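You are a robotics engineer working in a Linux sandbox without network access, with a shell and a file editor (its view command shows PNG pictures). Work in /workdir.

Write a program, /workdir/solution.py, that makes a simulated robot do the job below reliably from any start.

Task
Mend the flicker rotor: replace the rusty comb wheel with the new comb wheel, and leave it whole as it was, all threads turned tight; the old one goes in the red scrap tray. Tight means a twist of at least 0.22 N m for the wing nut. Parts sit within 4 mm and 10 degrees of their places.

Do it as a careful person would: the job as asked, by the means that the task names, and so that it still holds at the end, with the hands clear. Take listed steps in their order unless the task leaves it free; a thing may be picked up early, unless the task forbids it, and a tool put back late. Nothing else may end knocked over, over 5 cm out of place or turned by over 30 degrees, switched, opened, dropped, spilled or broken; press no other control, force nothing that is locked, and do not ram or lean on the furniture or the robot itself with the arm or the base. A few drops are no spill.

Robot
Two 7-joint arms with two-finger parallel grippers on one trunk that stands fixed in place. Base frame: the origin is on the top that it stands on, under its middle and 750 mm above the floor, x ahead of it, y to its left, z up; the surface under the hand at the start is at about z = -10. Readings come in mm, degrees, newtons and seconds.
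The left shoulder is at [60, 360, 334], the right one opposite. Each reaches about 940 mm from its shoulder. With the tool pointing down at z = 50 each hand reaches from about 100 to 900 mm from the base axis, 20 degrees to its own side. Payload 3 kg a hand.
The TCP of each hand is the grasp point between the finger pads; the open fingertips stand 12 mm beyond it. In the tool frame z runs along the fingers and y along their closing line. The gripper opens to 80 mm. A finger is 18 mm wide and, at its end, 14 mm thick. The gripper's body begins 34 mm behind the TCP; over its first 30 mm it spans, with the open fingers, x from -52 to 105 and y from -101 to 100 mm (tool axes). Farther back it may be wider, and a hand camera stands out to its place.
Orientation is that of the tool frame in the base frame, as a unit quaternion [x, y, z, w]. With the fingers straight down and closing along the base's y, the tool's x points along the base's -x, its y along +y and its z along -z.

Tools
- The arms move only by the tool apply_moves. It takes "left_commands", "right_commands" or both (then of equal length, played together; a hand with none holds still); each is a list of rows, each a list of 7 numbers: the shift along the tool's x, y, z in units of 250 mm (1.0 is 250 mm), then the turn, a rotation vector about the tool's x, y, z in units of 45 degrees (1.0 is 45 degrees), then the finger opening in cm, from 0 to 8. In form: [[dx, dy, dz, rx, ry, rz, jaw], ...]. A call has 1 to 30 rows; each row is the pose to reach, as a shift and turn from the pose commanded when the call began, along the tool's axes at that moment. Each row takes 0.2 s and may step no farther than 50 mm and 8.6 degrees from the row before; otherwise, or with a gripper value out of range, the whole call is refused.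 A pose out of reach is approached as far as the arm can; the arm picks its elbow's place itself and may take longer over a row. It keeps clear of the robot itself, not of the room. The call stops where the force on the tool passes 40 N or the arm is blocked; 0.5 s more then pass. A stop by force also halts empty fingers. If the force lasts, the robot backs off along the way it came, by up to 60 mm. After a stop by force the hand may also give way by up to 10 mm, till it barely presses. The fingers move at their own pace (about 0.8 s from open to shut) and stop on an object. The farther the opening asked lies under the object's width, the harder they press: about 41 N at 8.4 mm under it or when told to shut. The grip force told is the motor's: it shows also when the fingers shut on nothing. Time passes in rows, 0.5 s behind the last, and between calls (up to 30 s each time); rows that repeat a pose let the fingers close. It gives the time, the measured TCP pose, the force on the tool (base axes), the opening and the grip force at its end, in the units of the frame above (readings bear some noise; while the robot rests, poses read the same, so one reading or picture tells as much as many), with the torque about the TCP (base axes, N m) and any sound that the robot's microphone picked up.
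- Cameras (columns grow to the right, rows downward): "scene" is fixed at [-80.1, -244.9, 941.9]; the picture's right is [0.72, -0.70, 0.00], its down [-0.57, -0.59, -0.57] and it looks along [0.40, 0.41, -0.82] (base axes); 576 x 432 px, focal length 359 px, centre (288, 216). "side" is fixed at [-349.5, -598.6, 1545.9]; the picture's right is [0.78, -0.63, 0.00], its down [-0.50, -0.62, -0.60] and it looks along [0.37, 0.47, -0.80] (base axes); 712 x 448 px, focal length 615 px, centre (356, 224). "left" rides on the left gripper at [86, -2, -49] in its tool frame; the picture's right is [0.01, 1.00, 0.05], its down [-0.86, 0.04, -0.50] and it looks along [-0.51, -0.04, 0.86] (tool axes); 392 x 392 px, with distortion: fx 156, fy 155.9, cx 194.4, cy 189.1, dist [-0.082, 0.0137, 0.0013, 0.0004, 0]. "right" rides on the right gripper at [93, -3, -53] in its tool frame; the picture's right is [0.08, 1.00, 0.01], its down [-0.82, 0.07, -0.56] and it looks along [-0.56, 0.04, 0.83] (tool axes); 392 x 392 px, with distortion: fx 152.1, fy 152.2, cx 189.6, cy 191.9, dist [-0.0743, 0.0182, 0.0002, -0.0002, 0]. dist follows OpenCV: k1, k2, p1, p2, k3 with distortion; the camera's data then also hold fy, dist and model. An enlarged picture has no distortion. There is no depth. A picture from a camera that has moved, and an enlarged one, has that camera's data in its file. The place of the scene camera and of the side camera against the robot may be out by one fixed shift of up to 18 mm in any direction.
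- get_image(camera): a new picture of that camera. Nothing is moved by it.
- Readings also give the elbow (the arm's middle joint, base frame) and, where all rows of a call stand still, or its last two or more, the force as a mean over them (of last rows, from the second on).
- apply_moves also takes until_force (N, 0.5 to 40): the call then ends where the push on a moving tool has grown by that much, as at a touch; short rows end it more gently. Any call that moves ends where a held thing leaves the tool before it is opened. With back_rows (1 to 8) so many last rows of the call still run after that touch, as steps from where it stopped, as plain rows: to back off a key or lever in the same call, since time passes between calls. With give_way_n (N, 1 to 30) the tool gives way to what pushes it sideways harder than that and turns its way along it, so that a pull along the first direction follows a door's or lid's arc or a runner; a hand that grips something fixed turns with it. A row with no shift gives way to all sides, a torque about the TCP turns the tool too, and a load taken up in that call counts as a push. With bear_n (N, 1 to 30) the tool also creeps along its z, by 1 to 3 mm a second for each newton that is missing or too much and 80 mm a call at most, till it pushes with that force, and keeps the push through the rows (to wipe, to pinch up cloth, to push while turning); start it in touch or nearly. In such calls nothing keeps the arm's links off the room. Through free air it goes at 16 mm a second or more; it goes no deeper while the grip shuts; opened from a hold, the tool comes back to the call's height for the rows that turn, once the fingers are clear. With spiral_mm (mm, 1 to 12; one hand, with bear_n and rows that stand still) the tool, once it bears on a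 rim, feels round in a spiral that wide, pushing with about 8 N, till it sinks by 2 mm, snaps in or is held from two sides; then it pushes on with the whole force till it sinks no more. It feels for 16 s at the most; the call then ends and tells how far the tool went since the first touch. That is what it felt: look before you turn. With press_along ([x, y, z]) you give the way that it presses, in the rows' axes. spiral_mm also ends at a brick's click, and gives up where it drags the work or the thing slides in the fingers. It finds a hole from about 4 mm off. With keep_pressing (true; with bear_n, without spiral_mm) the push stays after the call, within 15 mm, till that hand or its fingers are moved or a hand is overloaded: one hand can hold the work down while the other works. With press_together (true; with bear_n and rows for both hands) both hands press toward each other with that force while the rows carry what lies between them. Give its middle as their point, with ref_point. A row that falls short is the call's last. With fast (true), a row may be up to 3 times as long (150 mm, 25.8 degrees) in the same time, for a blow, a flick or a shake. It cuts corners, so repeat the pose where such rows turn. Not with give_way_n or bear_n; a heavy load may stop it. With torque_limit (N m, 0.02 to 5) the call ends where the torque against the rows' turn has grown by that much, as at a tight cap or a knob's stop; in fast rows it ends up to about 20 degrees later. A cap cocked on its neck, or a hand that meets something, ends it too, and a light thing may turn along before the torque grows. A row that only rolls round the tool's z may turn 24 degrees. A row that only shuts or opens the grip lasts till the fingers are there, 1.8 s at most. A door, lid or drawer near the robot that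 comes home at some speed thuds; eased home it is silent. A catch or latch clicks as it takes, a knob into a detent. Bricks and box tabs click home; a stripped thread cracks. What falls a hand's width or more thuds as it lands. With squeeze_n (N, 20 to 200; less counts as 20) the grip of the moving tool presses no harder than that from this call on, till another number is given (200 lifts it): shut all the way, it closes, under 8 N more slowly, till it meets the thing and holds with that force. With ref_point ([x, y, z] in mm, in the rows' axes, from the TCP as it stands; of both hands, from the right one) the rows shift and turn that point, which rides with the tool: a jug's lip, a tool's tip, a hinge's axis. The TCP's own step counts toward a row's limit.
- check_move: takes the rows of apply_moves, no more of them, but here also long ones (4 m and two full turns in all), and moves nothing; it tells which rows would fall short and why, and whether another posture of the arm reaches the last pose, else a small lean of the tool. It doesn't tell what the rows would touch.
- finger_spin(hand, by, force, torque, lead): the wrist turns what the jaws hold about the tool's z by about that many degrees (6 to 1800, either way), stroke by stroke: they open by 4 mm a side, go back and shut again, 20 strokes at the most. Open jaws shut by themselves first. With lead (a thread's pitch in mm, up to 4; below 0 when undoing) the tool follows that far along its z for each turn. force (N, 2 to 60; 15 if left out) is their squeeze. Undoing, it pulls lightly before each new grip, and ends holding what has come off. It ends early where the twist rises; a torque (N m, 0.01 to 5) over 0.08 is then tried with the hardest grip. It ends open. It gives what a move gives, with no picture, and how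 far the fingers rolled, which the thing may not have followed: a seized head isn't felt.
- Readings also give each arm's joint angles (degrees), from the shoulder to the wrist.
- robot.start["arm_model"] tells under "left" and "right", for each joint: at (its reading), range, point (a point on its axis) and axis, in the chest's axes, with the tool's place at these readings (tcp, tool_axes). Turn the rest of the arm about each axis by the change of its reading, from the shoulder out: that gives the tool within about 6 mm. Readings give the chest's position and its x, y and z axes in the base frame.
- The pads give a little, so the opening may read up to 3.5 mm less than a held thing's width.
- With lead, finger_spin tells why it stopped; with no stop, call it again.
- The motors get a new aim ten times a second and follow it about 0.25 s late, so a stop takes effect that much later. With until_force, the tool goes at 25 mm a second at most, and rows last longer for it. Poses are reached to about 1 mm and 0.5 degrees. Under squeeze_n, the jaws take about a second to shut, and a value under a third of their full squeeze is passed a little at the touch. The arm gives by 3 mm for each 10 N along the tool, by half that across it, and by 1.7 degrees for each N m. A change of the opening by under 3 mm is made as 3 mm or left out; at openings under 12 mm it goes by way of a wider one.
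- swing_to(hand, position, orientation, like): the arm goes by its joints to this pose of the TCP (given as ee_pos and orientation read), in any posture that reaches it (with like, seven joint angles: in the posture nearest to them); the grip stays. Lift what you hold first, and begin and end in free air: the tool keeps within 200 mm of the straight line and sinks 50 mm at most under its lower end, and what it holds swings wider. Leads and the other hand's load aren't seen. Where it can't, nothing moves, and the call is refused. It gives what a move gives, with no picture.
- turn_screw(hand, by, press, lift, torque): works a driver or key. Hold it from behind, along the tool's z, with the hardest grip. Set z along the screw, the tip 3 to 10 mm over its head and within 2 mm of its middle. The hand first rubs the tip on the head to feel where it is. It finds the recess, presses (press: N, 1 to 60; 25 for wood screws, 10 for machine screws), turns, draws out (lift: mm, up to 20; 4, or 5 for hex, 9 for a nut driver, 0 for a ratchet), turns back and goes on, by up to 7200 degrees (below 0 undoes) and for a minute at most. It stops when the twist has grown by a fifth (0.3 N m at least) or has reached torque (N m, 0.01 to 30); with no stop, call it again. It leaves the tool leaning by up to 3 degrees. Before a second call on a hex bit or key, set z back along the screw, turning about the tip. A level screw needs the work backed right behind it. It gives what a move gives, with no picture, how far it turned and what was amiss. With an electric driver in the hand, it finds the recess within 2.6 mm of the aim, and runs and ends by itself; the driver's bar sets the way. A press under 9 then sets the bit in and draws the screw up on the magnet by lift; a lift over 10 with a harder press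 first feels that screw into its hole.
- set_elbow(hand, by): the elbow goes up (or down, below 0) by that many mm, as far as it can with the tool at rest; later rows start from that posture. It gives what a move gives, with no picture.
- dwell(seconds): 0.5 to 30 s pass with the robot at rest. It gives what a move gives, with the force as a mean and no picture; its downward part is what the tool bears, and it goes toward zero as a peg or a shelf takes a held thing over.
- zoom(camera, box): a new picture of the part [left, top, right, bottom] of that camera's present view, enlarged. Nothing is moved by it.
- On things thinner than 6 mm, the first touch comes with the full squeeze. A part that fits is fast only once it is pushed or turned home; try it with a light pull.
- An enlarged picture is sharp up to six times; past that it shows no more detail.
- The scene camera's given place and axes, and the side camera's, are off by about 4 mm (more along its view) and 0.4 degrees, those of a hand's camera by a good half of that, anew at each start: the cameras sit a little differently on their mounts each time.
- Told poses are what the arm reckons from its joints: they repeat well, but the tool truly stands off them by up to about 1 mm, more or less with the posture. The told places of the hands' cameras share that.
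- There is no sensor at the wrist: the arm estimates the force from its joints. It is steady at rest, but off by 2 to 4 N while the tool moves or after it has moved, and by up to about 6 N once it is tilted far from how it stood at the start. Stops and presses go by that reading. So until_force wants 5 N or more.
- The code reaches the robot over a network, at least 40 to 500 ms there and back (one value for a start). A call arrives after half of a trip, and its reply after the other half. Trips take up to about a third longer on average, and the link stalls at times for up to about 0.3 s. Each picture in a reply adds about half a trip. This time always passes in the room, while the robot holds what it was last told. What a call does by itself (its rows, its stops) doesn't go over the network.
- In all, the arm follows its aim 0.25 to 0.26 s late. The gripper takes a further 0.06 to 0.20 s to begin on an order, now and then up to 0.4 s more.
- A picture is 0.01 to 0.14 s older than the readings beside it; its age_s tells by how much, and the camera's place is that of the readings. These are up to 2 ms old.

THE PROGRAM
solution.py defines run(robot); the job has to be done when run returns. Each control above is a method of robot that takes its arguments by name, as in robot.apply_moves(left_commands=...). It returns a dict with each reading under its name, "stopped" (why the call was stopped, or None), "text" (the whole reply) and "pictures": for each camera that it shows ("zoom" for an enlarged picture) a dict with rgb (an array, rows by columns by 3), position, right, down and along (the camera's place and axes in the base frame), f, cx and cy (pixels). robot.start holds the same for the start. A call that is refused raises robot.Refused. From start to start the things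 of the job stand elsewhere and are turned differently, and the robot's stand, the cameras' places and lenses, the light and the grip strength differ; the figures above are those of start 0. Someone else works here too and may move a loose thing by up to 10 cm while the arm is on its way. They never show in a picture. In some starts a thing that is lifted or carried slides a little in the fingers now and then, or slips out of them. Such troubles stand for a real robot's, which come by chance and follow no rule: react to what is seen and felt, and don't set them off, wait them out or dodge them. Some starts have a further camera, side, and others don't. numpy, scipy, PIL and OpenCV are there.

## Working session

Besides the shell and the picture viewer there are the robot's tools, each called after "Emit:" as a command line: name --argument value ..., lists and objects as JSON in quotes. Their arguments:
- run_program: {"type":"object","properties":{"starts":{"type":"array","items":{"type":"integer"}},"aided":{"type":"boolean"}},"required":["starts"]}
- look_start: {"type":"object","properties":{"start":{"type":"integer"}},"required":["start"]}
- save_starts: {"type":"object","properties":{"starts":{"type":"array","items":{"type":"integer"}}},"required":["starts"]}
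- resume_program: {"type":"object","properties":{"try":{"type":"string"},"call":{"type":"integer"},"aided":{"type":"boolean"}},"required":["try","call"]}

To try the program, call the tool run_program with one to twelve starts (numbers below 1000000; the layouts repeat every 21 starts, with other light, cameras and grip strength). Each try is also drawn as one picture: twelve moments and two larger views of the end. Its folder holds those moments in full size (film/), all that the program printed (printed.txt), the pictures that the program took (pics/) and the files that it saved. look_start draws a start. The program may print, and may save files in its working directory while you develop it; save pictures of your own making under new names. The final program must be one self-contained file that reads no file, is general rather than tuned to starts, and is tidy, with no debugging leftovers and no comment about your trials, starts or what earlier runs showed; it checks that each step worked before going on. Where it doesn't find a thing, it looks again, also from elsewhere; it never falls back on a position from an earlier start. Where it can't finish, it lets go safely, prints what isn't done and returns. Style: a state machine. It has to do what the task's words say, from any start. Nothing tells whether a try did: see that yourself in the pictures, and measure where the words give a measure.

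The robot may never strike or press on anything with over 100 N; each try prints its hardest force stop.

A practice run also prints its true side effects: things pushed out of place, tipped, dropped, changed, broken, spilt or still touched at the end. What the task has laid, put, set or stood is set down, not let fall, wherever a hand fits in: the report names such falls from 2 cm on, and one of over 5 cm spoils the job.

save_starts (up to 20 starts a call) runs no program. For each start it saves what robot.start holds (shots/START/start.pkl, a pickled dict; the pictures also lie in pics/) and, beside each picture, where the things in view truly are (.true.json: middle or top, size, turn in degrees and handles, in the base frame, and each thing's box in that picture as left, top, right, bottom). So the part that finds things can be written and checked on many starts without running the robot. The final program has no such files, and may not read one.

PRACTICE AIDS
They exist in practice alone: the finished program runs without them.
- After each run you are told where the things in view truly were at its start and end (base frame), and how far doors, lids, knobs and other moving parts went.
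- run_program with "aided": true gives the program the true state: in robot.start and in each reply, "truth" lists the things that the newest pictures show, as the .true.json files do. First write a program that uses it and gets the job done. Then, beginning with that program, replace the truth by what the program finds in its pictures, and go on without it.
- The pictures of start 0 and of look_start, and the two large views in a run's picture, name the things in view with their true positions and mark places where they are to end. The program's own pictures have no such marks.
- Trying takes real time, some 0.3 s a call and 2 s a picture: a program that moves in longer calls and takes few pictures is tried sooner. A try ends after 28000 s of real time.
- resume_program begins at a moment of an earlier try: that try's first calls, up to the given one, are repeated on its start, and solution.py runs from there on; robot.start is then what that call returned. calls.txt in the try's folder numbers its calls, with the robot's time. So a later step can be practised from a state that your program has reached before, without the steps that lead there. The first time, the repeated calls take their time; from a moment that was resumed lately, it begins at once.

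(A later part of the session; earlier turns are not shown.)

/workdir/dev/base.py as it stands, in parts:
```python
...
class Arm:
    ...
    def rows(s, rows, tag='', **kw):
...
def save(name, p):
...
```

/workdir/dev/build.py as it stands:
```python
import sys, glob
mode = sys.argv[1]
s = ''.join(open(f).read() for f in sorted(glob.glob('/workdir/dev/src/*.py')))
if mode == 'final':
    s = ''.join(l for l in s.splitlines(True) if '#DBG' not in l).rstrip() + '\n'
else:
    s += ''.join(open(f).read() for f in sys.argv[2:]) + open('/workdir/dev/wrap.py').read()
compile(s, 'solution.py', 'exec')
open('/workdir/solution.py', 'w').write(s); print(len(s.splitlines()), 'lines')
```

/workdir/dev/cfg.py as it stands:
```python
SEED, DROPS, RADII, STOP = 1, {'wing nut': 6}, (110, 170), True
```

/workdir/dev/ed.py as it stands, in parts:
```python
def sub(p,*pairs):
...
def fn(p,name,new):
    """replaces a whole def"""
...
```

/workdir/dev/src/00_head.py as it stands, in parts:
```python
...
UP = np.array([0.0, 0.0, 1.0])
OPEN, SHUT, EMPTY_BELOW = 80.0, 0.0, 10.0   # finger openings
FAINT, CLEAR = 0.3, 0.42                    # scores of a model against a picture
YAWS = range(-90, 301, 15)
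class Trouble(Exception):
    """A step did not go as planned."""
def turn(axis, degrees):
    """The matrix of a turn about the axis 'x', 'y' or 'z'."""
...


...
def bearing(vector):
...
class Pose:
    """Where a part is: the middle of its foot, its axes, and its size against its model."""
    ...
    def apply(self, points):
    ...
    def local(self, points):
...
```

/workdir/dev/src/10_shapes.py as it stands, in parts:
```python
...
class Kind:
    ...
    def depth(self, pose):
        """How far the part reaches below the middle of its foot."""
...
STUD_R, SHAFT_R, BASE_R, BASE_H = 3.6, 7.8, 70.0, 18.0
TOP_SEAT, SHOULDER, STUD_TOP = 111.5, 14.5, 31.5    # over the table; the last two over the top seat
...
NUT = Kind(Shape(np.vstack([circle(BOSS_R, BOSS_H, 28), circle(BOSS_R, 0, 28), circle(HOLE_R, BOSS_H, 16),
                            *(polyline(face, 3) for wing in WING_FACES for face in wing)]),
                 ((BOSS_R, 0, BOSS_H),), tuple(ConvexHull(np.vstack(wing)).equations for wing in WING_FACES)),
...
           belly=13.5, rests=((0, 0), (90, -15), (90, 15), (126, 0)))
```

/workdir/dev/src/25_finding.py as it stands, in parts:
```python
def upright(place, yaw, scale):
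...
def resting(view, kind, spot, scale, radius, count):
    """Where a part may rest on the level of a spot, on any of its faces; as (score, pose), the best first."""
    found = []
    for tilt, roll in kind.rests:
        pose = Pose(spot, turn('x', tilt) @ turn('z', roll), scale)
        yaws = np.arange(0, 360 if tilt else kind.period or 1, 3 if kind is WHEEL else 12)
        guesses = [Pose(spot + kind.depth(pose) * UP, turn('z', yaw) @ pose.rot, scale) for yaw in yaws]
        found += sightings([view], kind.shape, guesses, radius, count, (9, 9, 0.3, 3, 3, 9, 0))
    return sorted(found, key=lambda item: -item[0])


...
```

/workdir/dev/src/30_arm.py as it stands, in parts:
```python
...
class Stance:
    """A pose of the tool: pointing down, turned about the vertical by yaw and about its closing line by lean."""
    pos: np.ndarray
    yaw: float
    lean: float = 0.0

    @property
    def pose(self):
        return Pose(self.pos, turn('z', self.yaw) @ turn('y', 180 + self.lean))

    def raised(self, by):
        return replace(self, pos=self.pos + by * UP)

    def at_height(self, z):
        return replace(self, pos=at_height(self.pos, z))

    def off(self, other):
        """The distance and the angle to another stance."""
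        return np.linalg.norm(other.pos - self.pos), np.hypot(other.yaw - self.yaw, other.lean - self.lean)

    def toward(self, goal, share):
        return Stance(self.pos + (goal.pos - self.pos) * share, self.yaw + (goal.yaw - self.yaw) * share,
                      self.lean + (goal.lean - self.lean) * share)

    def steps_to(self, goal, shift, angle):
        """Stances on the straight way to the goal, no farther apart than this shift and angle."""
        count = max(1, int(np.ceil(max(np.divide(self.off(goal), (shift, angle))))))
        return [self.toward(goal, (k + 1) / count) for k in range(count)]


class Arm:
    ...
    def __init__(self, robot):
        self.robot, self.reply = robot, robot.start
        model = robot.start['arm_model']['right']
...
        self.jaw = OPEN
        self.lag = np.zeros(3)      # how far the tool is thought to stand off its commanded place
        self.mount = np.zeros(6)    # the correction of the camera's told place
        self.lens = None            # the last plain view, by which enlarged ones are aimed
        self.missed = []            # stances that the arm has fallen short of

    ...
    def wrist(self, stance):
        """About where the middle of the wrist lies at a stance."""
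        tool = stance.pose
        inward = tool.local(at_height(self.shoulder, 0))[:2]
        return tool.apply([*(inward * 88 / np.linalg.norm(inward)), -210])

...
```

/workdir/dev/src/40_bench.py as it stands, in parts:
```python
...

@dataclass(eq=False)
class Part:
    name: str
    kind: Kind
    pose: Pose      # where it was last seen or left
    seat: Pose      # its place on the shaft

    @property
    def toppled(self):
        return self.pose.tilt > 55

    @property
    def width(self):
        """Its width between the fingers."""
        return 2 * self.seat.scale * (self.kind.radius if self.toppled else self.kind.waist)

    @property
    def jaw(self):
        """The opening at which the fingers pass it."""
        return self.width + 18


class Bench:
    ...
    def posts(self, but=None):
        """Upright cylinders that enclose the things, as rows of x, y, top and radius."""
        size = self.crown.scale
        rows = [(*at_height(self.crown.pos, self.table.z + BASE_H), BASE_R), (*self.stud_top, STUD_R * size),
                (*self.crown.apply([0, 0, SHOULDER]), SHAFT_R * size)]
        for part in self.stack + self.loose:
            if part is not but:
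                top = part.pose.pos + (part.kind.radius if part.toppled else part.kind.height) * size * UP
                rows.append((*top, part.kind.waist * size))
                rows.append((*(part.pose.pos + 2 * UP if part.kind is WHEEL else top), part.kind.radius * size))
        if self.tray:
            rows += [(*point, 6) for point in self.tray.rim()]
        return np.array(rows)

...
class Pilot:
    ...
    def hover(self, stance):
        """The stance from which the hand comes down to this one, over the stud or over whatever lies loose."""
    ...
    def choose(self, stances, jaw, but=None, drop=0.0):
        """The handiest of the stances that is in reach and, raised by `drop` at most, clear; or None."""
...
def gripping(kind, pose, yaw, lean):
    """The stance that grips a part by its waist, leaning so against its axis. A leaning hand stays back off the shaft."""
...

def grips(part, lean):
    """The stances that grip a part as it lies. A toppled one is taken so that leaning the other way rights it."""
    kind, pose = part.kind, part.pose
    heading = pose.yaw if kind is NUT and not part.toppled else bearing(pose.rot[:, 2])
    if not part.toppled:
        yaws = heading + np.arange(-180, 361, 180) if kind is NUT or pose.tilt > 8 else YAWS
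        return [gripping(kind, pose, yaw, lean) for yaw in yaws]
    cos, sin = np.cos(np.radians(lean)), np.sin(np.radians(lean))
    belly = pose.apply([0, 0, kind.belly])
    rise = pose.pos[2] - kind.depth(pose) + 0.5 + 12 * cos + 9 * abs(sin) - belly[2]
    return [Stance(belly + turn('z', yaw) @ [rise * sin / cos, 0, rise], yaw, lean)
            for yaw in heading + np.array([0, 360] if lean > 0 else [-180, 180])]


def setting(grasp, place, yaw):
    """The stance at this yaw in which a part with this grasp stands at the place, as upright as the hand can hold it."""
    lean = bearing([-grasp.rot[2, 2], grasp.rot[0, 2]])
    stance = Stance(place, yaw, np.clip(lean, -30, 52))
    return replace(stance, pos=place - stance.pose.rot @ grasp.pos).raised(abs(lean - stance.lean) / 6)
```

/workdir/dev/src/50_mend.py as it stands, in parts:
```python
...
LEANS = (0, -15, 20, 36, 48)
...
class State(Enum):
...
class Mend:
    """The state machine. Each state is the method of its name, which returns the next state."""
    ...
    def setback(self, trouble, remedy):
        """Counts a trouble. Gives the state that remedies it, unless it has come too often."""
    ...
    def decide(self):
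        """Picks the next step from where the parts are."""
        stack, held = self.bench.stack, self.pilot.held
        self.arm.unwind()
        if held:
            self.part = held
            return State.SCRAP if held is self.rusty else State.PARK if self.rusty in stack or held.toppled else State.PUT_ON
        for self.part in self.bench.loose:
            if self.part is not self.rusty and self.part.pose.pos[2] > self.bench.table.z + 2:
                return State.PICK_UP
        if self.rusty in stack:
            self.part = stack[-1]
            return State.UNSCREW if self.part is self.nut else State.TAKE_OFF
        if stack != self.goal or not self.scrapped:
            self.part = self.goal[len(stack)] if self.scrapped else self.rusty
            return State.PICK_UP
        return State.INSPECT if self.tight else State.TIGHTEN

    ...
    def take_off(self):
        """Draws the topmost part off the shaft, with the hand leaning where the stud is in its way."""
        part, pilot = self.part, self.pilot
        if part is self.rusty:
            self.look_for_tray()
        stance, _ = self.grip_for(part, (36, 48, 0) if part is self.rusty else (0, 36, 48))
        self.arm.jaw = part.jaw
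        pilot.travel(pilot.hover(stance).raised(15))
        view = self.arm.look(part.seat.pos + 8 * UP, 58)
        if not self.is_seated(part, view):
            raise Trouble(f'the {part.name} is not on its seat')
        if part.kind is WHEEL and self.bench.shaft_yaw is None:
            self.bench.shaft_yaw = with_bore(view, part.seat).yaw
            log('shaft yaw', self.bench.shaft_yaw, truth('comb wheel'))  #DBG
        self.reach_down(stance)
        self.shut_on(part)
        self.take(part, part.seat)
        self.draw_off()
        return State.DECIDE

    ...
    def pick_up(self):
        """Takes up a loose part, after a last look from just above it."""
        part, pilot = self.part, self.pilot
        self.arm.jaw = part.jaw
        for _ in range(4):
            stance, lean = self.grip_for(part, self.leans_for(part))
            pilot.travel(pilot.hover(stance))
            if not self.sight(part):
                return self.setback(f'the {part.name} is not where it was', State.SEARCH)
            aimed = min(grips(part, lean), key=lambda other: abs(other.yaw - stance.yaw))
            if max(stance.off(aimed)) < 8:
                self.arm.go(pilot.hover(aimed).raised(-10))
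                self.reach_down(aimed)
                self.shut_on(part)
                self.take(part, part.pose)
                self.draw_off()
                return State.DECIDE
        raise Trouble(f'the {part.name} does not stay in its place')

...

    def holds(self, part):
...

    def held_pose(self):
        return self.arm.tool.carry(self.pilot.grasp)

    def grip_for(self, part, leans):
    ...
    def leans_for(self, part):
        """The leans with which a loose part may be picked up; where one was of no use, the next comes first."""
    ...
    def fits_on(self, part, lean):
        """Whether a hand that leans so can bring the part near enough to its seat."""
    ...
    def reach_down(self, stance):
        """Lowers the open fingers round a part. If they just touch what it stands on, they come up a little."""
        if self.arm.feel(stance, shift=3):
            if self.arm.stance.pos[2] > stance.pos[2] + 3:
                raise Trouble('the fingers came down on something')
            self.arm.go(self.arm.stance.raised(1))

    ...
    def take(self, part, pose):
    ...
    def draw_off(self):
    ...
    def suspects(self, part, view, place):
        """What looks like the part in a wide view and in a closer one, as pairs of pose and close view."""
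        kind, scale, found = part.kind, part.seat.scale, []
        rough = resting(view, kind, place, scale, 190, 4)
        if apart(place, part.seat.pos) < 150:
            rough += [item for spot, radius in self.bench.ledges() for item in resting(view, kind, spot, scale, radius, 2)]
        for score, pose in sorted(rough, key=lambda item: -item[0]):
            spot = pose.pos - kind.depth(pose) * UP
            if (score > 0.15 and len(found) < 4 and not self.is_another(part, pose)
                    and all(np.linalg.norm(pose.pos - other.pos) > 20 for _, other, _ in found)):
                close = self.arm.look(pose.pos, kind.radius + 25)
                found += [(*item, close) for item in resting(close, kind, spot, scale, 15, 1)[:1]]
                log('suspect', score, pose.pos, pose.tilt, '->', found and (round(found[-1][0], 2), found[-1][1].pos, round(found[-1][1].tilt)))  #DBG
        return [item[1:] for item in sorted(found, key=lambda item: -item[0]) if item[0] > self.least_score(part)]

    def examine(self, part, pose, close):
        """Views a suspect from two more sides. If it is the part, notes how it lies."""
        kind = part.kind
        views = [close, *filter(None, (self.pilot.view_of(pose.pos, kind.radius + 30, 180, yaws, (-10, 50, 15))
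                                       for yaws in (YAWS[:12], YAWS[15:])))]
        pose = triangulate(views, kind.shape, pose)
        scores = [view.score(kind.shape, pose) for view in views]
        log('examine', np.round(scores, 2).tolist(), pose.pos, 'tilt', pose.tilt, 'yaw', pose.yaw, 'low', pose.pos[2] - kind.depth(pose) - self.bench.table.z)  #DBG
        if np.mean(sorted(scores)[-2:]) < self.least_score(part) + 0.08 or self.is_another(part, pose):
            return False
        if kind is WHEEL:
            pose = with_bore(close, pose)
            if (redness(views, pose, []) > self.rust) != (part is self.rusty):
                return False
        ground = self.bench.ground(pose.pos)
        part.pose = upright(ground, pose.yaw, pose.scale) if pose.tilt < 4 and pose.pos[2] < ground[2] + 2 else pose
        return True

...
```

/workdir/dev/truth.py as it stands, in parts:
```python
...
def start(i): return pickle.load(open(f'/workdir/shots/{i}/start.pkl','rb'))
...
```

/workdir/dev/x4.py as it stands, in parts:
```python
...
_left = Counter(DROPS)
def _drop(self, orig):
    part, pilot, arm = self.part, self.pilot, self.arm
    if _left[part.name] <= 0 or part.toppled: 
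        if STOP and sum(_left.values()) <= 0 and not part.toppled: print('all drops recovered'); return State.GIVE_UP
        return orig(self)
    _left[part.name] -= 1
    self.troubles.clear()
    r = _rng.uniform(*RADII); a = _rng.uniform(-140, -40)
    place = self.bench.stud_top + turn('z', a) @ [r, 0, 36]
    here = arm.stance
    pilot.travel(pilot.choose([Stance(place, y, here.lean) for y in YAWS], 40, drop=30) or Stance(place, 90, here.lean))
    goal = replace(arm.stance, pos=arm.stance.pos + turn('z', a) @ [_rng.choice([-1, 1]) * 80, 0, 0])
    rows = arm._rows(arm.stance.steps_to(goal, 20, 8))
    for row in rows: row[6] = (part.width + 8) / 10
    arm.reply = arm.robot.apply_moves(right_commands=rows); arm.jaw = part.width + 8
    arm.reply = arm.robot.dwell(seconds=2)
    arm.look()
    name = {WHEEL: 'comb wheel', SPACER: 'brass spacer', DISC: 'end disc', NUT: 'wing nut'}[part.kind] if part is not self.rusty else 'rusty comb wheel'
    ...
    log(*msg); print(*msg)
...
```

```bash
cd /workdir; L=runs/023_start2/log.txt; grep -A60 "^DROP" $L | grep -v "^    " | head -16 | cut -c1-200; grep -m1 -A8 "STATE PICK_UP wing" $L | cut -c1-220
```

```text
DROP wing nut 118 [([379.0, 45.0, 5.0], 'tilt', 0, 'r', 112, 'h', 1)]
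STATE RECOVER wing nut
nut 0.22 (array([-0.6, -0.1, -2.1]), 150) [([379.0, 45.0, 5.0], -80.0, 0, -5.0)]
nut 0.17 (array([ 0.7,  0.2, -1.8]), 155) [([379.0, 45.0, 5.0], -80.0, 0, -5.0)]
STATE SEARCH wing nut
suspect 0.73 [380.   44.6  -5.7] 3.32 -> (0.8, array([379.5,  45.3,  -6.1]), 1)
suspect 0.53 [295.  246.6   3. ] 90.17 -> (0.41, array([295.4, 239.7,   2.9]), 90)
suspect 0.51 [346.7 119.5   3. ] 95.37 -> (0.42, array([334. , 113.5,   1.9]), 90)
suspect 0.48 [310.9 103.6 118. ] 89.6 -> (0.48, array([310.5, 106.5, 118. ]), 90)
examine [0.8, 0.83, 0.78] [379.3  45.2  -5.7] tilt 0.62 yaw 100.22 low -0.11
STATE DECIDE wing nut
STATE TAKE_OFF end disc
seated [(0.78, array([-0.2,  0.3,  0.1]), -4.0)]
STATE DECIDE end disc
STATE PARK end disc
bare 0 177 177 [-0.0, -0.019999999552965164, -0.05999999865889549]
STATE PICK_UP wing nut
TROUBLE PICK_UP the wing nut is out of reach
STATE RECOVER wing nut
    330 apply 1  t 489.5 [315.2 135.1 185.9] yaw 105.2 lean -0.5 F [ 1.1 -3.1  1.3] Tz -0.02 w 55.4
    331 apply 3 {'until_force': 25} t 490.9 [315.9 135.6 200.9] yaw 105.2 lean -0.6 F [-0.4 -3.3 -1.7] Tz -0.1 w 55.4
STATE DECIDE wing nut
STATE PICK_UP wing nut
TROUBLE PICK_UP the wing nut is out of reach
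STATE RECOVER wing nut
```

```bash
cd /workdir; ls runs/023_start2/film | tail -4; python3 -c "
from PIL import Image
Image.open('runs/023_start2/film.png').crop((0,600,1280,1000)).save('dev/m.png')"
```

```text
08_265s.png
09_328s.png
10_405s.png
11_505s.png
```

View /workdir/dev/m.png

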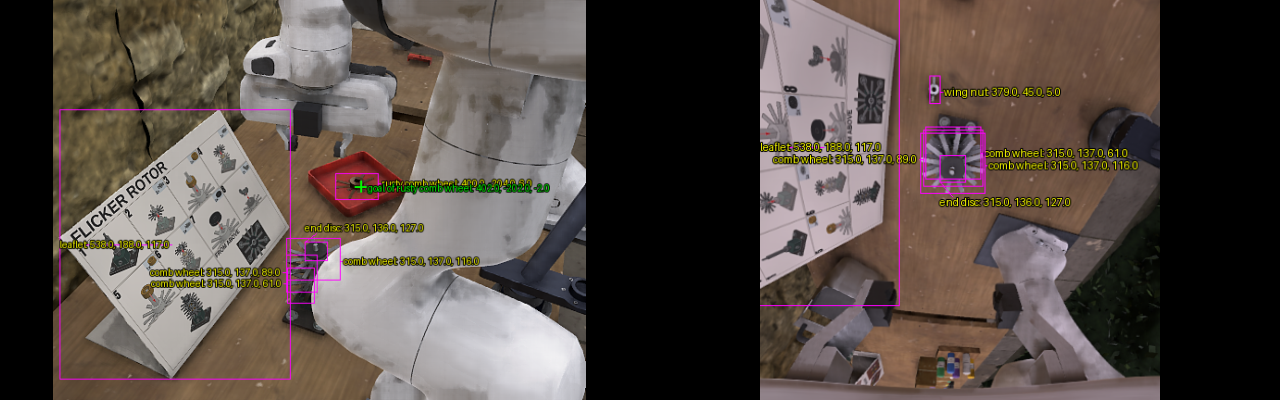

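```bash
cd /workdir/dev; python3 - <<'E'
from ed import *
sub('00',("80.0, 0.0, 10.0   #","80.0, 0.0, 5.0    #"))
sub('30',("""        self.shoulder, self.wrist_range = np.array(model['point'][1]), model['range'][6]
""","""        self.shoulder = np.add(robot.start['chest position'], model['point'][1])
        self.wrist_range = model['range'][6]
"""),("tool.local(at_height(self.shoulder, 0))[:2]","tool.local(self.shoulder)[:2]"))
sub('40',("""@dataclass(eq=False)
class Part:""","""class Hold(Enum):
    PROPER = auto()     # by the waist, fit for the shaft
    RIGHTING = auto()   # across a toppled part, to stand it up
    ANYHOW = auto()     # just to get it out of a tight spot


@dataclass(eq=False)
class Part:"""),("""# its place on the shaft
""","""# its place on the shaft
    hold: Hold = Hold.PROPER
"""),("(self.kind.radius if self.toppled else self.kind.waist)","(self.kind.radius if self.kind is NUT and self.hold is not Hold.PROPER else self.kind.waist)"),
("""    @property
    def width(self):""","""    @property
    def gripped_pose(self):
        \"\"\"The pose that the grip goes by: a toppled part that is taken anyhow counts as standing.\"\"\"
        if not self.toppled or self.hold is not Hold.ANYHOW:
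            return self.pose
        belly = self.pose.apply([0, 0, self.kind.belly / 2])
        return upright(at_height(belly, self.kind.lowest(self.pose) - 1.5), 0, self.pose.scale)

    @property
    def width(self):"""),
("""        return 2 * self.seat.scale * (self.kind.radius if self.kind is NUT and self.hold is not Hold.PROPER else self.kind.waist)""",
"""        by_wings = self.kind is NUT and self.hold is not Hold.PROPER
        return 2 * self.seat.scale * (self.kind.radius if by_wings else self.kind.waist)"""),
("""        rows = [(*at_height(self.crown.pos, self.table.z + BASE_H), BASE_R), (*self.stud_top, STUD_R * size),
                (*self.crown.apply([0, 0, SHOULDER]), SHAFT_R * size)]
""","""        rows = [(*self.stud_top, STUD_R * size), (*self.crown.apply([0, 0, SHOULDER]), SHAFT_R * size)]
        if not but:
            rows.append((*at_height(self.crown.pos, self.table.z + BASE_H), BASE_R))
"""),("as rows of x, y, top and radius.\"\"\"","""as rows of x, y, top and radius.

        The rotor's low base is left out along with a part, since the fingers feel their way down to that.
        \"\"\""""))
fn('10','depth','''
    def lowest(self, pose):
        """The height of the part's lowest point."""
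        return min(pose.pos[2], pose.apply(self.shape.edges[:, :3])[:, 2].min())
''')
sub('25',("        yaws = np.arange(0, 360 if","        foot = spot + (spot[2] - kind.lowest(pose)) * UP\n        yaws = np.arange(0, 360 if"),("Pose(spot + kind.depth(pose) * UP, turn","Pose(foot, turn"))
fn('40','grips','''
def grips(part, lean):
    """The stances that take a part in its hold. To be righted, it is taken so that the hand can lean the other way."""
    kind, pose = part.kind, part.gripped_pose
    heading, both_ways = bearing(pose.rot[:, 2]), np.arange(-180, 361, 180)
    if part.hold is Hold.RIGHTING:
        cos, sin = np.cos(np.radians(lean)), np.sin(np.radians(lean))
        belly = pose.apply([0, 0, kind.belly])
        rise = kind.lowest(pose) + 0.5 + 12 * cos + 9 * abs(sin) - belly[2]
        return [Stance(belly + turn('z', yaw) @ [rise * sin / cos, 0, rise], yaw, lean)
                for yaw in heading + both_ways[int(lean > 0)::2]]
    yaws = YAWS
    if part.hold is Hold.PROPER and kind is NUT:
        yaws = pose.yaw + both_ways
    elif part.hold is Hold.PROPER and pose.tilt > 8:
        yaws = heading + both_ways
    return [gripping(kind, pose, yaw, lean) for yaw in yaws]
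''')
fn('50','grip_for','''
    def grip_for(self, part, holds):
        """The stance and lean for the first of the holds, each with its leans, that is to be had."""
        for part.hold, leans in holds.items():
            for lean in leans:
                stance = self.pilot.choose(grips(part, lean), part.jaw, but=part, drop=2)
                if stance:
                    self.arm.jaw = part.jaw
                    return stance, lean
        raise Trouble(f'the {part.name} is out of reach')
''')
fn('50','leans_for','''
    def holds_for(self, part):
        """The holds and leans for a loose part. Where a lean has been of no use, the next one comes first."""
        if part.toppled:
            hold, leans = Hold.RIGHTING, (-10, 0, 30)
        elif part is self.rusty:
            hold, leans = Hold.PROPER, (36, 48, 20, 0, -15)
        else:
            hold, leans = Hold.PROPER, [lean for lean in LEANS if self.fits_on(part, lean)]
        return {hold: np.roll(leans, -self.regrips[part]), Hold.ANYHOW: (*LEANS, -28)}
''')
sub('50',("self.grip_for(part, (36, 48, 0) if part is self.rusty else (0, 36, 48))\n        self.arm.jaw = part.jaw\n","self.grip_for(part, {Hold.PROPER: (36, 48, 0) if part is self.rusty else (0, 36, 48)})\n"),
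("        self.arm.jaw = part.jaw\n        for _ in range(4):","        for _ in range(4):"),("self.leans_for(part)","self.holds_for(part)"),
("""                self.take(part, part.pose)
                self.draw_off()
                return State.DECIDE""","""                self.take(part, part.gripped_pose)
                self.draw_off()
                return State.DECIDE if part.hold is Hold.PROPER else self.setback(f'the {part.name} lies badly', State.PARK)"""),
("or held.toppled else","or held.hold is not Hold.PROPER else"),
("spot = pose.pos - kind.depth(pose) * UP","spot = at_height(pose.pos, kind.lowest(pose))"),("pose.pos[2] - kind.depth(pose) -","kind.lowest(pose) -"),
("""            if self.arm.stance.pos[2] > stance.pos[2] + 3:
""","""            if self.arm.stance.pos[2] > stance.pos[2] + (8 if self.part.hold is Hold.ANYHOW else 3):
                self.arm.missed.append(self.pilot.hover(stance))
"""))
fn('50','holds','''
    def holds(self, part):
        if part.hold is Hold.PROPER:
            return abs(self.arm.width + 1 - part.width) < 3.5
        return self.arm.width > EMPTY_BELOW
''')
E
sed -i 's/or part.toppled: /or part.hold is not Hold.PROPER:/; s/and not part.toppled/and part.hold is Hold.PROPER/' x4.py
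cat >> x4.py <<'E'
_dec = Mend.decide
def _decide(self):
    if not self.pilot.held and self.part in self.bench.loose and getattr(self, 'fell', None) is self.part: return State.PICK_UP
    if self.pilot.held and self.pilot.held.hold is Hold.PROPER: self.fell = self.part if _left[self.part.name] > 0 else None
    return _dec(self)
Mend.decide = _decide
E
echo "SEED, DROPS, RADII, STOP = 1, {'wing nut': 10}, (110, 170), True" > cfg.py; python3 build.py dev cfg.py x4.py
```

```text
1738 lines
```

Emit:
run_program --starts '[2]' --aided true

```text
start 2: the program ran to its end; ended at 903 s after 661 calls; force stops 0; side effects: none; picture: runs/024_start2/film.png
truly, at the start (base frame, mm): comb wheel middle [315.0, 137.0, 61.0], turned -84.0 degrees; comb wheel middle [217.0, 222.0, 2.0], turned 147.0 degrees; brass spacer middle [315.0, 137.0, 102.0], turned -84.0 degrees; comb wheel middle [315.0, 137.0, 116.0], turned -84.0 degrees; end disc middle [315.0, 137.0, 126.0], turned -84.0 degrees; wing nut middle [315.0, 137.0, 140.0], turned -84.0 degrees; rusty comb wheel middle [315.0, 137.0, 88.0], turned -84.0 degrees; red scrap tray inside top [402.0, -202.0, -2.0], turned -118.0 degrees; leaflet middle [538.0, 188.0, 117.0], turned -87.0 degrees; red scrap tray middle [402.0, -202.0, 9.0], turned -118.0 degrees; flicker case middle [519.0, 658.0, 98.0], turned -28.0 degrees
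truly, at the end (base frame, mm): comb wheel middle [315.0, 137.0, 61.0], turned -83.0 degrees; comb wheel middle [217.0, 222.0, 2.0], turned 147.0 degrees; brass spacer middle [315.0, 137.0, 102.0], turned -83.0 degrees; comb wheel middle [315.0, 137.0, 116.0], turned -83.0 degrees; end disc middle [315.0, 137.0, 127.0], turned -83.0 degrees; wing nut middle [284.0, -24.0, 5.0], turned -75.0 degrees; rusty comb wheel middle [315.0, 137.0, 89.0], turned -83.0 degrees; red scrap tray inside top [402.0, -202.0, -2.0], turned -118.0 degrees; red scrap tray middle [402.0, -202.0, 9.0], turned -118.0 degrees; leaflet middle [538.0, 188.0, 117.0], turned -87.0 degrees
DROP wing nut 118 [([379.0, 45.0, 5.0], 'tilt', 0, 'r', 112, 'h', 0)]
PICK_UP wing nut : the wing nut lies badly
DROP wing nut 125 [([317.0, -10.0, 5.0], 'tilt', 0, 'r', 147, 'h', 0)]
DROP wing nut 138 [([289.0, 13.0, 5.0], 'tilt', 0, 'r', 126, 'h', 0)]
DROP wing nut 116 [([226.0, 52.0, 5.0], 'tilt', 0, 'r', 123, 'h', 0)]
PICK_UP wing nut : the wing nut lies badly
DROP wing nut 136 [([368.0, 29.0, 5.0], 'tilt', 0, 'r', 120, 'h', 0)]
PICK_UP wing nut : the wing nut lies badly
DROP wing nut 152 [([257.0, 0.0, 5.0], 'tilt', 0, 'r', 148, 'h', 0)]
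DROP wing nut 145 [([203.0, 3.0, 5.0], 'tilt', 0, 'r', 174, 'h', 0)]
DROP wing nut 112 [([242.0, 69.0, 5.0], 'tilt', 0, 'r', 99, 'h', 0)]
PICK_UP wing nut : the wing nut lies badly
DROP wing nut 166 [([281.0, -20.0, 5.0], 'tilt', 0, 'r', 160, 'h', 0)]
DROP wing nut 168 [([380.0, -16.0, 5.0], 'tilt', 0, 'r', 166, 'h', 0)]
PICK_UP wing nut : the wing nut lies badly
all drops recovered
Giving up: the wing nut lies badly. Not done: scrapping the rusty wheel, rebuilding the rotor with the new wheel, tightening the wing nut
```

```bash
cd /workdir/dev && ls && wc -l src/*.py && cat src/00_head.py src/10_shapes.py src/20_vision.py
```

```text
ba.pkl
base.py
build.py
cfg.py
ed.py
lib.py
m.png
mont.py
src
sv.py
t1.py
t2.py
t3.py
truth.py
wrap.py
x1.py
x2.py
x3.py
x4.py
   92 src/00_head.py
  108 src/10_shapes.py
  204 src/20_vision.py
  230 src/25_finding.py
  184 src/30_arm.py
  238 src/40_bench.py
  609 src/50_mend.py
 1665 total
"""Mends the flicker rotor: swaps the rusty comb wheel for the new one.

The right arm does the work and finds everything with its own camera, by fitting
edge models of the parts to the pictures. The job is a state machine (class Mend).
Units are mm, degrees, N and N m; places are in the robot's base frame.
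"""
from collections import Counter
from contextlib import suppress
from dataclasses import dataclass, replace
from enum import Enum, auto

import cv2
import numpy as np
from scipy import ndimage
from scipy.spatial import ConvexHull
from scipy.spatial.transform import Rotation

UP = np.array([0.0, 0.0, 1.0])
OPEN, SHUT, EMPTY_BELOW = 80.0, 0.0, 5.0    # finger openings
FAINT, CLEAR = 0.3, 0.42                    # scores of a model against a picture
YAWS = range(-90, 301, 15)


class Trouble(Exception):
    """A step did not go as planned."""


def turn(axis, degrees):
    """The matrix of a turn about the axis 'x', 'y' or 'z'."""
    return Rotation.from_euler(axis, degrees, degrees=True).as_matrix()


def twist(vector):
    """The matrix of a rotation vector given in degrees."""
    return Rotation.from_rotvec(vector, degrees=True).as_matrix()


def wrap(angle, period=360.0):
    return (angle + period / 2) % period - period / 2


def bearing(vector):
    return float(np.degrees(np.arctan2(vector[1], vector[0])))


def apart(a, b):
    """The level distance between two places."""
    return float(np.hypot(a[0] - b[0], a[1] - b[1]))


def at_height(place, z):
    return np.array([place[0], place[1], z], float)


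def box_corners(x, y, z):
    return np.array([[a, b, c] for a in x for b in y for c in z], float)


@dataclass(frozen=True)
class Pose:
    """Where a part is: the middle of its foot, its axes, and its size against its model."""
    pos: np.ndarray
    rot: np.ndarray
    scale: float = 1.0

    def apply(self, points):
        return self.pos + self.scale * np.asarray(points, float) @ self.rot.T

    def local(self, points):
        return (points - self.pos) @ self.rot / self.scale

    def carry(self, other):
        """A pose given in this one's axes, in the base frame."""
        return Pose(self.apply(other.pos), self.rot @ other.rot, other.scale)

    def relative(self, other):
        """A pose given in the base frame, in this one's axes."""
        return Pose(self.local(other.pos), self.rot.T @ other.rot, other.scale)

    def moved(self, step):
        """The pose after a step of x, y, z, turns about x, y, z, and percent of size."""
        return Pose(self.pos + step[:3], twist(step[3:6]) @ self.rot, self.scale + step[6] / 100)

    @property
    def yaw(self):
        return bearing(self.rot[:, 0])

    @property
    def tilt(self):
        return float(np.degrees(np.arccos(np.clip(self.rot[2, 2], -1, 1))))


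# ---------------------------------------------------------------- models of the parts
# Proportions for a comb wheel 96 mm across; the true size is measured on the rotor.

def circle(radius, z, count):
    """Edge points of a level circle, as rows of place and direction."""
    a = (np.arange(count) + 0.5) * 2 * np.pi / count
    return np.stack([radius * np.cos(a), radius * np.sin(a), z + 0 * a, -np.sin(a), np.cos(a), 0 * a], 1)


def polyline(corners, gap):
    """Edge points along a chain of straight edges."""
    corners, rows = np.array(corners, float), []
    for a, b in zip(corners, corners[1:]):
        length = np.linalg.norm(b - a)
        count = max(2, round(length / gap))
        rows += [[*(a + (b - a) * (k + 0.5) / count), *((b - a) / length)] for k in range(count)]
    return np.array(rows)


def all_round(edges, count):
    turns = [turn('z', 360 * k / count) for k in range(count)]
    return np.vstack([np.hstack([edges[:, :3] @ t.T, edges[:, 3:] @ t.T]) for t in turns])


def square(half, z):
    return all_round(polyline([[half, 1 - half, z], [half, half - 1, z]], 1.7), 4)


@dataclass(frozen=True, eq=False)
class Shape:
    """A part's sharp edges, and what may hide them: drums (radius, foot, top) and convex blocks (face planes)."""
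    edges: np.ndarray
    drums: tuple
    blocks: tuple = ()

    def seen_from(self, eye):
        """The edges and outlines that show to an eye, all in the shape's own axes."""
        rows = [self.edges]
        for radius, foot, top in self.drums:
            away = np.hypot(eye[0], eye[1])
            if away > 2 * radius and top - foot > 8:
                for a in np.arctan2(eye[1], eye[0]) + np.array([-1, 1]) * np.arccos(radius / away):
                    x, y = radius * np.cos(a), radius * np.sin(a)
                    rows.append(polyline([[x, y, foot], [x, y, top]], 4))
        edges = np.vstack(rows)
        ray = eye - edges[:, :3]
        ray /= np.linalg.norm(ray, axis=1, keepdims=True)
        probes = edges[:, None, :3] + ray[:, None] * np.geomspace(1, 50, 18)[:, None]
        reach, height = np.hypot(probes[..., 0], probes[..., 1]), probes[..., 2]
        hidden = np.zeros(len(edges), bool)
        for radius, foot, top in self.drums:
            hidden |= ((reach < radius - 0.15) & (height > foot) & (height < top - 0.1)).any(1)
        for faces in self.blocks:
            hidden |= (probes @ faces[:, :3].T + faces[:, 3] < -0.15).all(2).any(1)
        return edges[~hidden]


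@dataclass(frozen=True, eq=False)
class Kind:
    """A kind of part, and how it is gripped."""
    shape: Shape
    radius: float       # over all
    height: float       # over all
    waist: float        # the radius that the fingers hold
    tip: float          # how far over its foot the fingers end
    period: float       # the turn after which its outline repeats; 0 if it is round
    belly: float = 0.0  # the height at which it is widest
    rests: tuple = ((0, 0),)    # how it can lie on a table, as tilt and roll

    def lowest(self, pose):
        """The height of the part's lowest point."""
        return min(pose.pos[2], pose.apply(self.shape.edges[:, :3])[:, 2].min())


TINE_R, TINE_HALF, TINE_H = 48.0, 2.9, 1.5
HUB_R, HUB_H, BORE_HALF = 15.3, 15.3, 6.0
SPACER_R, SPACER_H = 13.9, 11.6
DISC_R, DISC_H = 18.2, 5.8
BOSS_R, BOSS_H, HOLE_R = 8.6, 11.6, 4.0
WING, WING_HALF = [(8.5, 2.7), (15.6, 3.7), (21.0, 13.5), (19.0, 20.8), (11.4, 20.0), (7.0, BOSS_H)], 1.8
STUD_R, SHAFT_R, BASE_R, BASE_H = 3.6, 7.8, 70.0, 18.0
TOP_SEAT, SHOULDER, STUD_TOP = 111.5, 14.5, 31.5    # over the table; the last two over the top seat
PITCH = 1.25

TINES = all_round(polyline([[17, -TINE_HALF, TINE_H], [TINE_R, -TINE_HALF, TINE_H],
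                            [TINE_R, TINE_HALF, TINE_H], [17, TINE_HALF, TINE_H]], 7), 12)
WING_FACES = [[[[end * x, side * WING_HALF, z] for x, z in WING] for side in (-1, 1)] for end in (-1, 1)]
HUB = ((HUB_R, 0, HUB_H),)
BORE = Shape(square(BORE_HALF, HUB_H), ())
CROWN = Shape(np.vstack([TINES, circle(DISC_R, HUB_H, 48), circle(DISC_R, HUB_H + DISC_H, 48)]),
              HUB + ((DISC_R, HUB_H, HUB_H + DISC_H), (BOSS_R, HUB_H + DISC_H, HUB_H + DISC_H + BOSS_H)))

WHEEL = Kind(Shape(np.vstack([TINES, circle(HUB_R, HUB_H, 40), BORE.edges]), HUB),
             radius=TINE_R, height=HUB_H, waist=HUB_R, tip=4.0, period=30)
SPACER = Kind(Shape(np.vstack([circle(SPACER_R, SPACER_H, 40), circle(SPACER_R, 0, 40), circle(BOSS_R, SPACER_H, 28)]),
                    ((SPACER_R, 0, SPACER_H),)),
              radius=SPACER_R, height=SPACER_H, waist=SPACER_R, tip=2.5, period=0,
              belly=SPACER_H / 2, rests=((0, 0), (90, 0)))
DISC = Kind(Shape(np.vstack([circle(DISC_R, DISC_H, 48), circle(DISC_R, 0, 48), circle(HOLE_R, DISC_H, 12)]),
                  ((DISC_R, 0, DISC_H),)),
            radius=DISC_R, height=DISC_H, waist=DISC_R, tip=0.5, period=0)
NUT = Kind(Shape(np.vstack([circle(BOSS_R, BOSS_H, 28), circle(BOSS_R, 0, 28), circle(HOLE_R, BOSS_H, 16),
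                            *(polyline(face, 3) for wing in WING_FACES for face in wing)]),
                 ((BOSS_R, 0, BOSS_H),), tuple(ConvexHull(np.vstack(wing)).equations for wing in WING_FACES)),
           radius=21.0, height=21.0, waist=BOSS_R, tip=3.0, period=180,
           belly=13.5, rests=((0, 0), (90, -15), (90, 15), (126, 0)))


# ---------------------------------------------------------------- seeing

class View:
    """A picture of the hand camera, with the tool's pose and the picture's edge directions."""

    def __init__(self, picture, tool, jaw, mount):
        self.rgb = picture['rgb'].astype(np.float32)
        self.size = np.array(self.rgb.shape[1::-1])
        self.focal = np.array([picture['f'], picture.get('fy') or picture['f']])
        self.centre = np.array([picture['cx'], picture['cy']]) - 0.5
        self.dist = picture.get('dist')
        self.tool = tool
        self.told_eye = np.array(picture['position'], float)
        self.told_axes = np.array([picture['right'], picture['down'], picture['along']], float).T
        self.set_mount(mount)

        smooth = cv2.GaussianBlur(np.sqrt(self.rgb + 8) * 20, (0, 0), 1.0)
        gx, gy = cv2.Sobel(smooth, -1, 1, 0) / 8, cv2.Sobel(smooth, -1, 0, 1) / 8
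        xx, yy, xy = (gx * gx).mean(2), (gy * gy).mean(2), (gx * gy).mean(2)
        self.noise = max(0.5, 2.0 * float(np.sqrt(np.percentile(xx + yy, 35))))
        self.tensor = np.dstack([xx, yy, xy])
        self.field = np.dstack([xx - yy, 2 * xy]) / (xx + yy + self.noise ** 2)[..., None]
        self.open = self._beside_hand(jaw)
        self.field[~self.open] = 0

    def set_mount(self, mount):
        """Corrects the camera's told place by a shift and a turn in the tool's axes."""
        self.eye = self.told_eye + self.tool.rot @ mount[:3]
        self.axes = twist(self.tool.rot @ mount[3:]) @ self.told_axes

    def _beside_hand(self, jaw):
        """The pixels that the hand's own fingers and body leave open."""
        blocks = []
        for side in (-1, 1):
            tip = box_corners((-10, 10), (side * (jaw / 2 - 0.5), side * (jaw / 2 + 15)), (-12, 13))
            root = box_corners((-12, 12), (side * (jaw / 2 + 10), side * (jaw / 2 + 32)), (-34,))
            blocks += [tip, np.vstack([tip[tip[:, 2] < 0], root])]
        mask = np.ones(self.rgb.shape[:2], np.uint8)
        for block in blocks:
            pixels = np.clip(self.project(self.tool.apply(block)), -20000, 20000)
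            cv2.fillConvexPoly(mask, cv2.convexHull(pixels.astype(np.int32)), 0)
        rows, columns = np.mgrid[0:self.size[1]:4, 0:self.size[0]:4]
        rays = self.rays(np.stack([columns.ravel(), rows.ravel()], 1)) @ self.tool.rot
        eye = self.tool.local(self.eye)
        under_body = rays[:, 2] * (eye[0] - 19) > -rays[:, 0] * (-33 - eye[2])
        under_body = cv2.resize(under_body.reshape(rows.shape).astype(np.uint8), tuple(self.size))
        return (mask & under_body).astype(bool)

    def project(self, points):
        local = (np.asarray(points, float) - self.eye) @ self.axes
        flat = local[..., :2] / np.maximum(local[..., 2:], 1.0)
        if self.dist is not None:
            k1, k2, p1, p2, k3 = self.dist
            x, y = flat[..., 0], flat[..., 1]
            r2 = np.minimum(x * x + y * y, 4.0)
            gain = 1 + r2 * (k1 + r2 * (k2 + r2 * k3))
            flat = np.stack([x * gain + 2 * p1 * x * y + p2 * (r2 + 2 * x * x),
                             y * gain + 2 * p2 * x * y + p1 * (r2 + 2 * y * y)], -1)
        return self.centre + self.focal * flat

    def rays(self, pixels):
        flat = (np.atleast_2d(pixels) - self.centre) / self.focal
        if self.dist is not None:
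            flat = cv2.undistortPoints(flat[:, None], np.eye(3), np.array(self.dist, float))[:, 0]
        return np.column_stack([flat, np.ones(len(flat))]) @ self.axes.T

    def on_level(self, pixels, z):
        """Where the pixels' rays meet the height z."""
        rays = self.rays(pixels)
        return self.eye + rays * (z - self.eye[2]) / np.minimum(rays[:, 2:], -0.05)

    def shows(self, pixels):
        inside = ((pixels > 2) & (pixels < self.size - 3)).all(-1)
        index = np.where(inside[..., None], pixels + 0.5, 0).astype(int)
        return inside & self.open[index[..., 1], index[..., 0]]

    @staticmethod
    def sample(layer, pixels):
        grid = pixels.astype(np.float32).reshape(len(pixels), -1, 2)
        values = cv2.remap(layer, grid, None, cv2.INTER_LINEAR, borderMode=cv2.BORDER_REPLICATE)
        return values.reshape(*pixels.shape[:-1], -1)

    def tints(self, points):
        """The colour at the points, as logarithms of red to green, blue to green and green; NaN where unseen."""
        pixels = self.project(points)
        red, green, blue = np.moveaxis(np.log(self.sample(cv2.GaussianBlur(self.rgb, (0, 0), 0.8), pixels) + 6), -1, 0)
        return np.where(self.shows(pixels)[..., None], np.stack([red - green, blue - green, green], -1), np.nan)

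    def outline(self, shape, pose):
        """The shape's unhidden edge points, their pixels, and their normals in the picture."""
        edges = shape.seen_from(pose.local(self.eye))
        pixels = self.project(pose.apply(edges[:, :3]))
        along = self.project(pose.apply(edges[:, :3] + 0.1 * edges[:, 3:])) - pixels
        along /= np.linalg.norm(along, axis=1, keepdims=True) + 1e-9
        return edges[:, :3], pixels, along[:, ::-1] * [1, -1]

    def score(self, shape, pose):
        """How well the picture's edges agree with the shape at this pose: 0 by chance, 1 at best."""
        _, pixels, normals = self.outline(shape, pose)
        shown = self.shows(pixels)
        if shown.sum() < 8:
            return 0.0
        agree = (self.sample(self.field, pixels[shown]) * doubled(normals[shown])).sum()
        return float(agree / max(shown.sum(), 0.7 * len(shown)))

    def match(self, shape, pose, reach):
        """Pairs the shape's edge points with edges of the picture at most `reach` pixels off."""
        points, pixels, normals = self.outline(shape, pose)
        shown = self.shows(pixels + reach * normals) & self.shows(pixels - reach * normals)
        points, pixels, normals = points[shown], pixels[shown], normals[shown]
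        if not len(points):
            return points, pixels, normals, np.zeros(0)
        steps = np.arange(-reach, reach + 0.1, 0.25)
        xx, yy, xy = self.sample(self.tensor, pixels[:, None] + normals[:, None] * steps[:, None]).transpose(2, 0, 1)
        cos, sin = doubled(normals).T[..., None]
        strength = ndimage.gaussian_filter1d(np.sqrt(np.maximum(0, (xx - yy) * cos + 2 * xy * sin)), 2, axis=1)
        peak = np.zeros(strength.shape, bool)
        peak[:, 1:-1] = (strength[:, 1:-1] >= strength[:, :-2]) & (strength[:, 1:-1] > strength[:, 2:])
        merit = peak * strength / (strength + 3 * self.noise) * np.exp(-0.7 * (steps / reach) ** 2)
        best = merit.argmax(1)
        found = (peak * strength)[np.arange(len(best)), best]
        return points, pixels + normals * steps[best, None], normals, found ** 2 / (found ** 2 + 2 * self.noise ** 2)

    def search(self, shape, guesses, radius, count=4):
        """The best poses for the shape: one of the guesses, shifted on the level by up to `radius`."""
        start, tile = guesses[0].pos, 64
        rim = self.project(start + circle(radius, 0, 24)[:, :3])
        low, high = np.maximum(rim.min(0), 0).astype(int), np.minimum(rim.max(0) + 1, self.size).astype(int)
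        pad = int(self.size.max())
        layer = cv2.copyMakeBorder(cv2.GaussianBlur(self.field, (0, 0), 1.0), pad, pad, pad, pad, cv2.BORDER_CONSTANT)
        found = []
        for top in range(low[1], high[1], tile):
            for left in range(low[0], high[0], tile):
                corner = np.array([left, top])
                span = np.minimum(tile, high - corner)
                middle = corner + span // 2
                anchor = self.on_level(middle, start[2])[0]
                if apart(anchor, self.eye) > 4 * (self.eye[2] - start[2]):
                    continue
                for guess in guesses:
                    _, pixels, normals = self.outline(shape, replace(guess, pos=anchor))
                    offsets = np.rint(pixels - self.project(anchor)).astype(int)
                    near = (np.abs(offsets) < pad).all(1)
                    if near.sum() < 8:
                        continue
                    offsets, first, last = offsets[near], offsets[near].min(0), offsets[near].max(0)
                    stamp = np.zeros((*(last - first + 1)[::-1], 2), np.float32)
                    np.add.at(stamp, tuple((offsets - first).T[::-1]), doubled(normals[near]) / len(near))
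                    a, b = pad + corner + first, pad + corner + span + last
                    _, merit, _, where = cv2.minMaxLoc(cv2.matchTemplate(layer[a[1]:b[1], a[0]:b[0]], stamp, cv2.TM_CCORR))
                    found.append((merit, replace(guess, pos=self.on_level(corner + where, start[2])[0])))
        best = []
        for _, pose in sorted(found, key=lambda item: -item[0]):
            if apart(pose.pos, start) <= 1.5 * radius and all(apart(pose.pos, p.pos) > min(12, radius / 3) for p in best):
                best.append(pose)
                if len(best) == count:
                    break
        return best


def doubled(normals):
    """Unit vectors at twice the normals' angle, so that an edge's two senses are the same."""
    return np.stack([normals[:, 0] ** 2 - normals[:, 1] ** 2, 2 * normals[:, 0] * normals[:, 1]], 1)


def fit(views, shape, pose, slack, mount=None, reaches=(5, 4, 3, 2.5, 2, 2), matches=None):
    """Fits the shape's pose to the views' edges.

    slack tells how far each of x, y, z, the three turns and the size (percent) may be off;
    0 keeps it fixed. If a mount is given, that correction of the camera is fitted too, in place.
    Edges are matched anew in each round, within its reach in pixels, unless matches are given.
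    """
    slack = np.array([*slack, *([0] * 6 if mount is None else [3, 3, 3, 0.3, 0.3, 0.3])], float)
    free, state = np.flatnonzero(slack), np.zeros(13)
    if mount is not None:
        state[7:] = mount

    def posed(values):
        if mount is not None:
            for view in views:
                view.set_mount(values[7:])
        return pose.moved(values)

    def misses(values, pairs):
        now = posed(values)
        return np.concatenate([((view.project(now.apply(points)) - pixels) * normals).sum(1)
                               for view, (points, pixels, normals, _) in zip(views, pairs)])

    for reach in reaches:
        now = posed(state)
        pairs = matches or [view.match(shape, now, reach) for view in views]
        trust = np.concatenate([pair[3] for pair in pairs])
        miss = misses(state, pairs)
        slope = np.stack([(misses(state + 0.01 * np.eye(13)[k], pairs) - miss) / 0.01 for k in free], 1)
        prior, step = 1 / slack[free] ** 2, np.zeros(len(free))
        for _ in range(4):
            weight = trust / (1 + ((miss + slope @ step) / (0.35 * reach)) ** 2)
            step = -np.linalg.solve(slope.T * weight @ slope + np.diag(prior), slope.T @ (weight * miss) + prior * state[free])
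        state[free] += step
    if mount is not None:
        mount[:] = state[7:]
    return posed(state)
```

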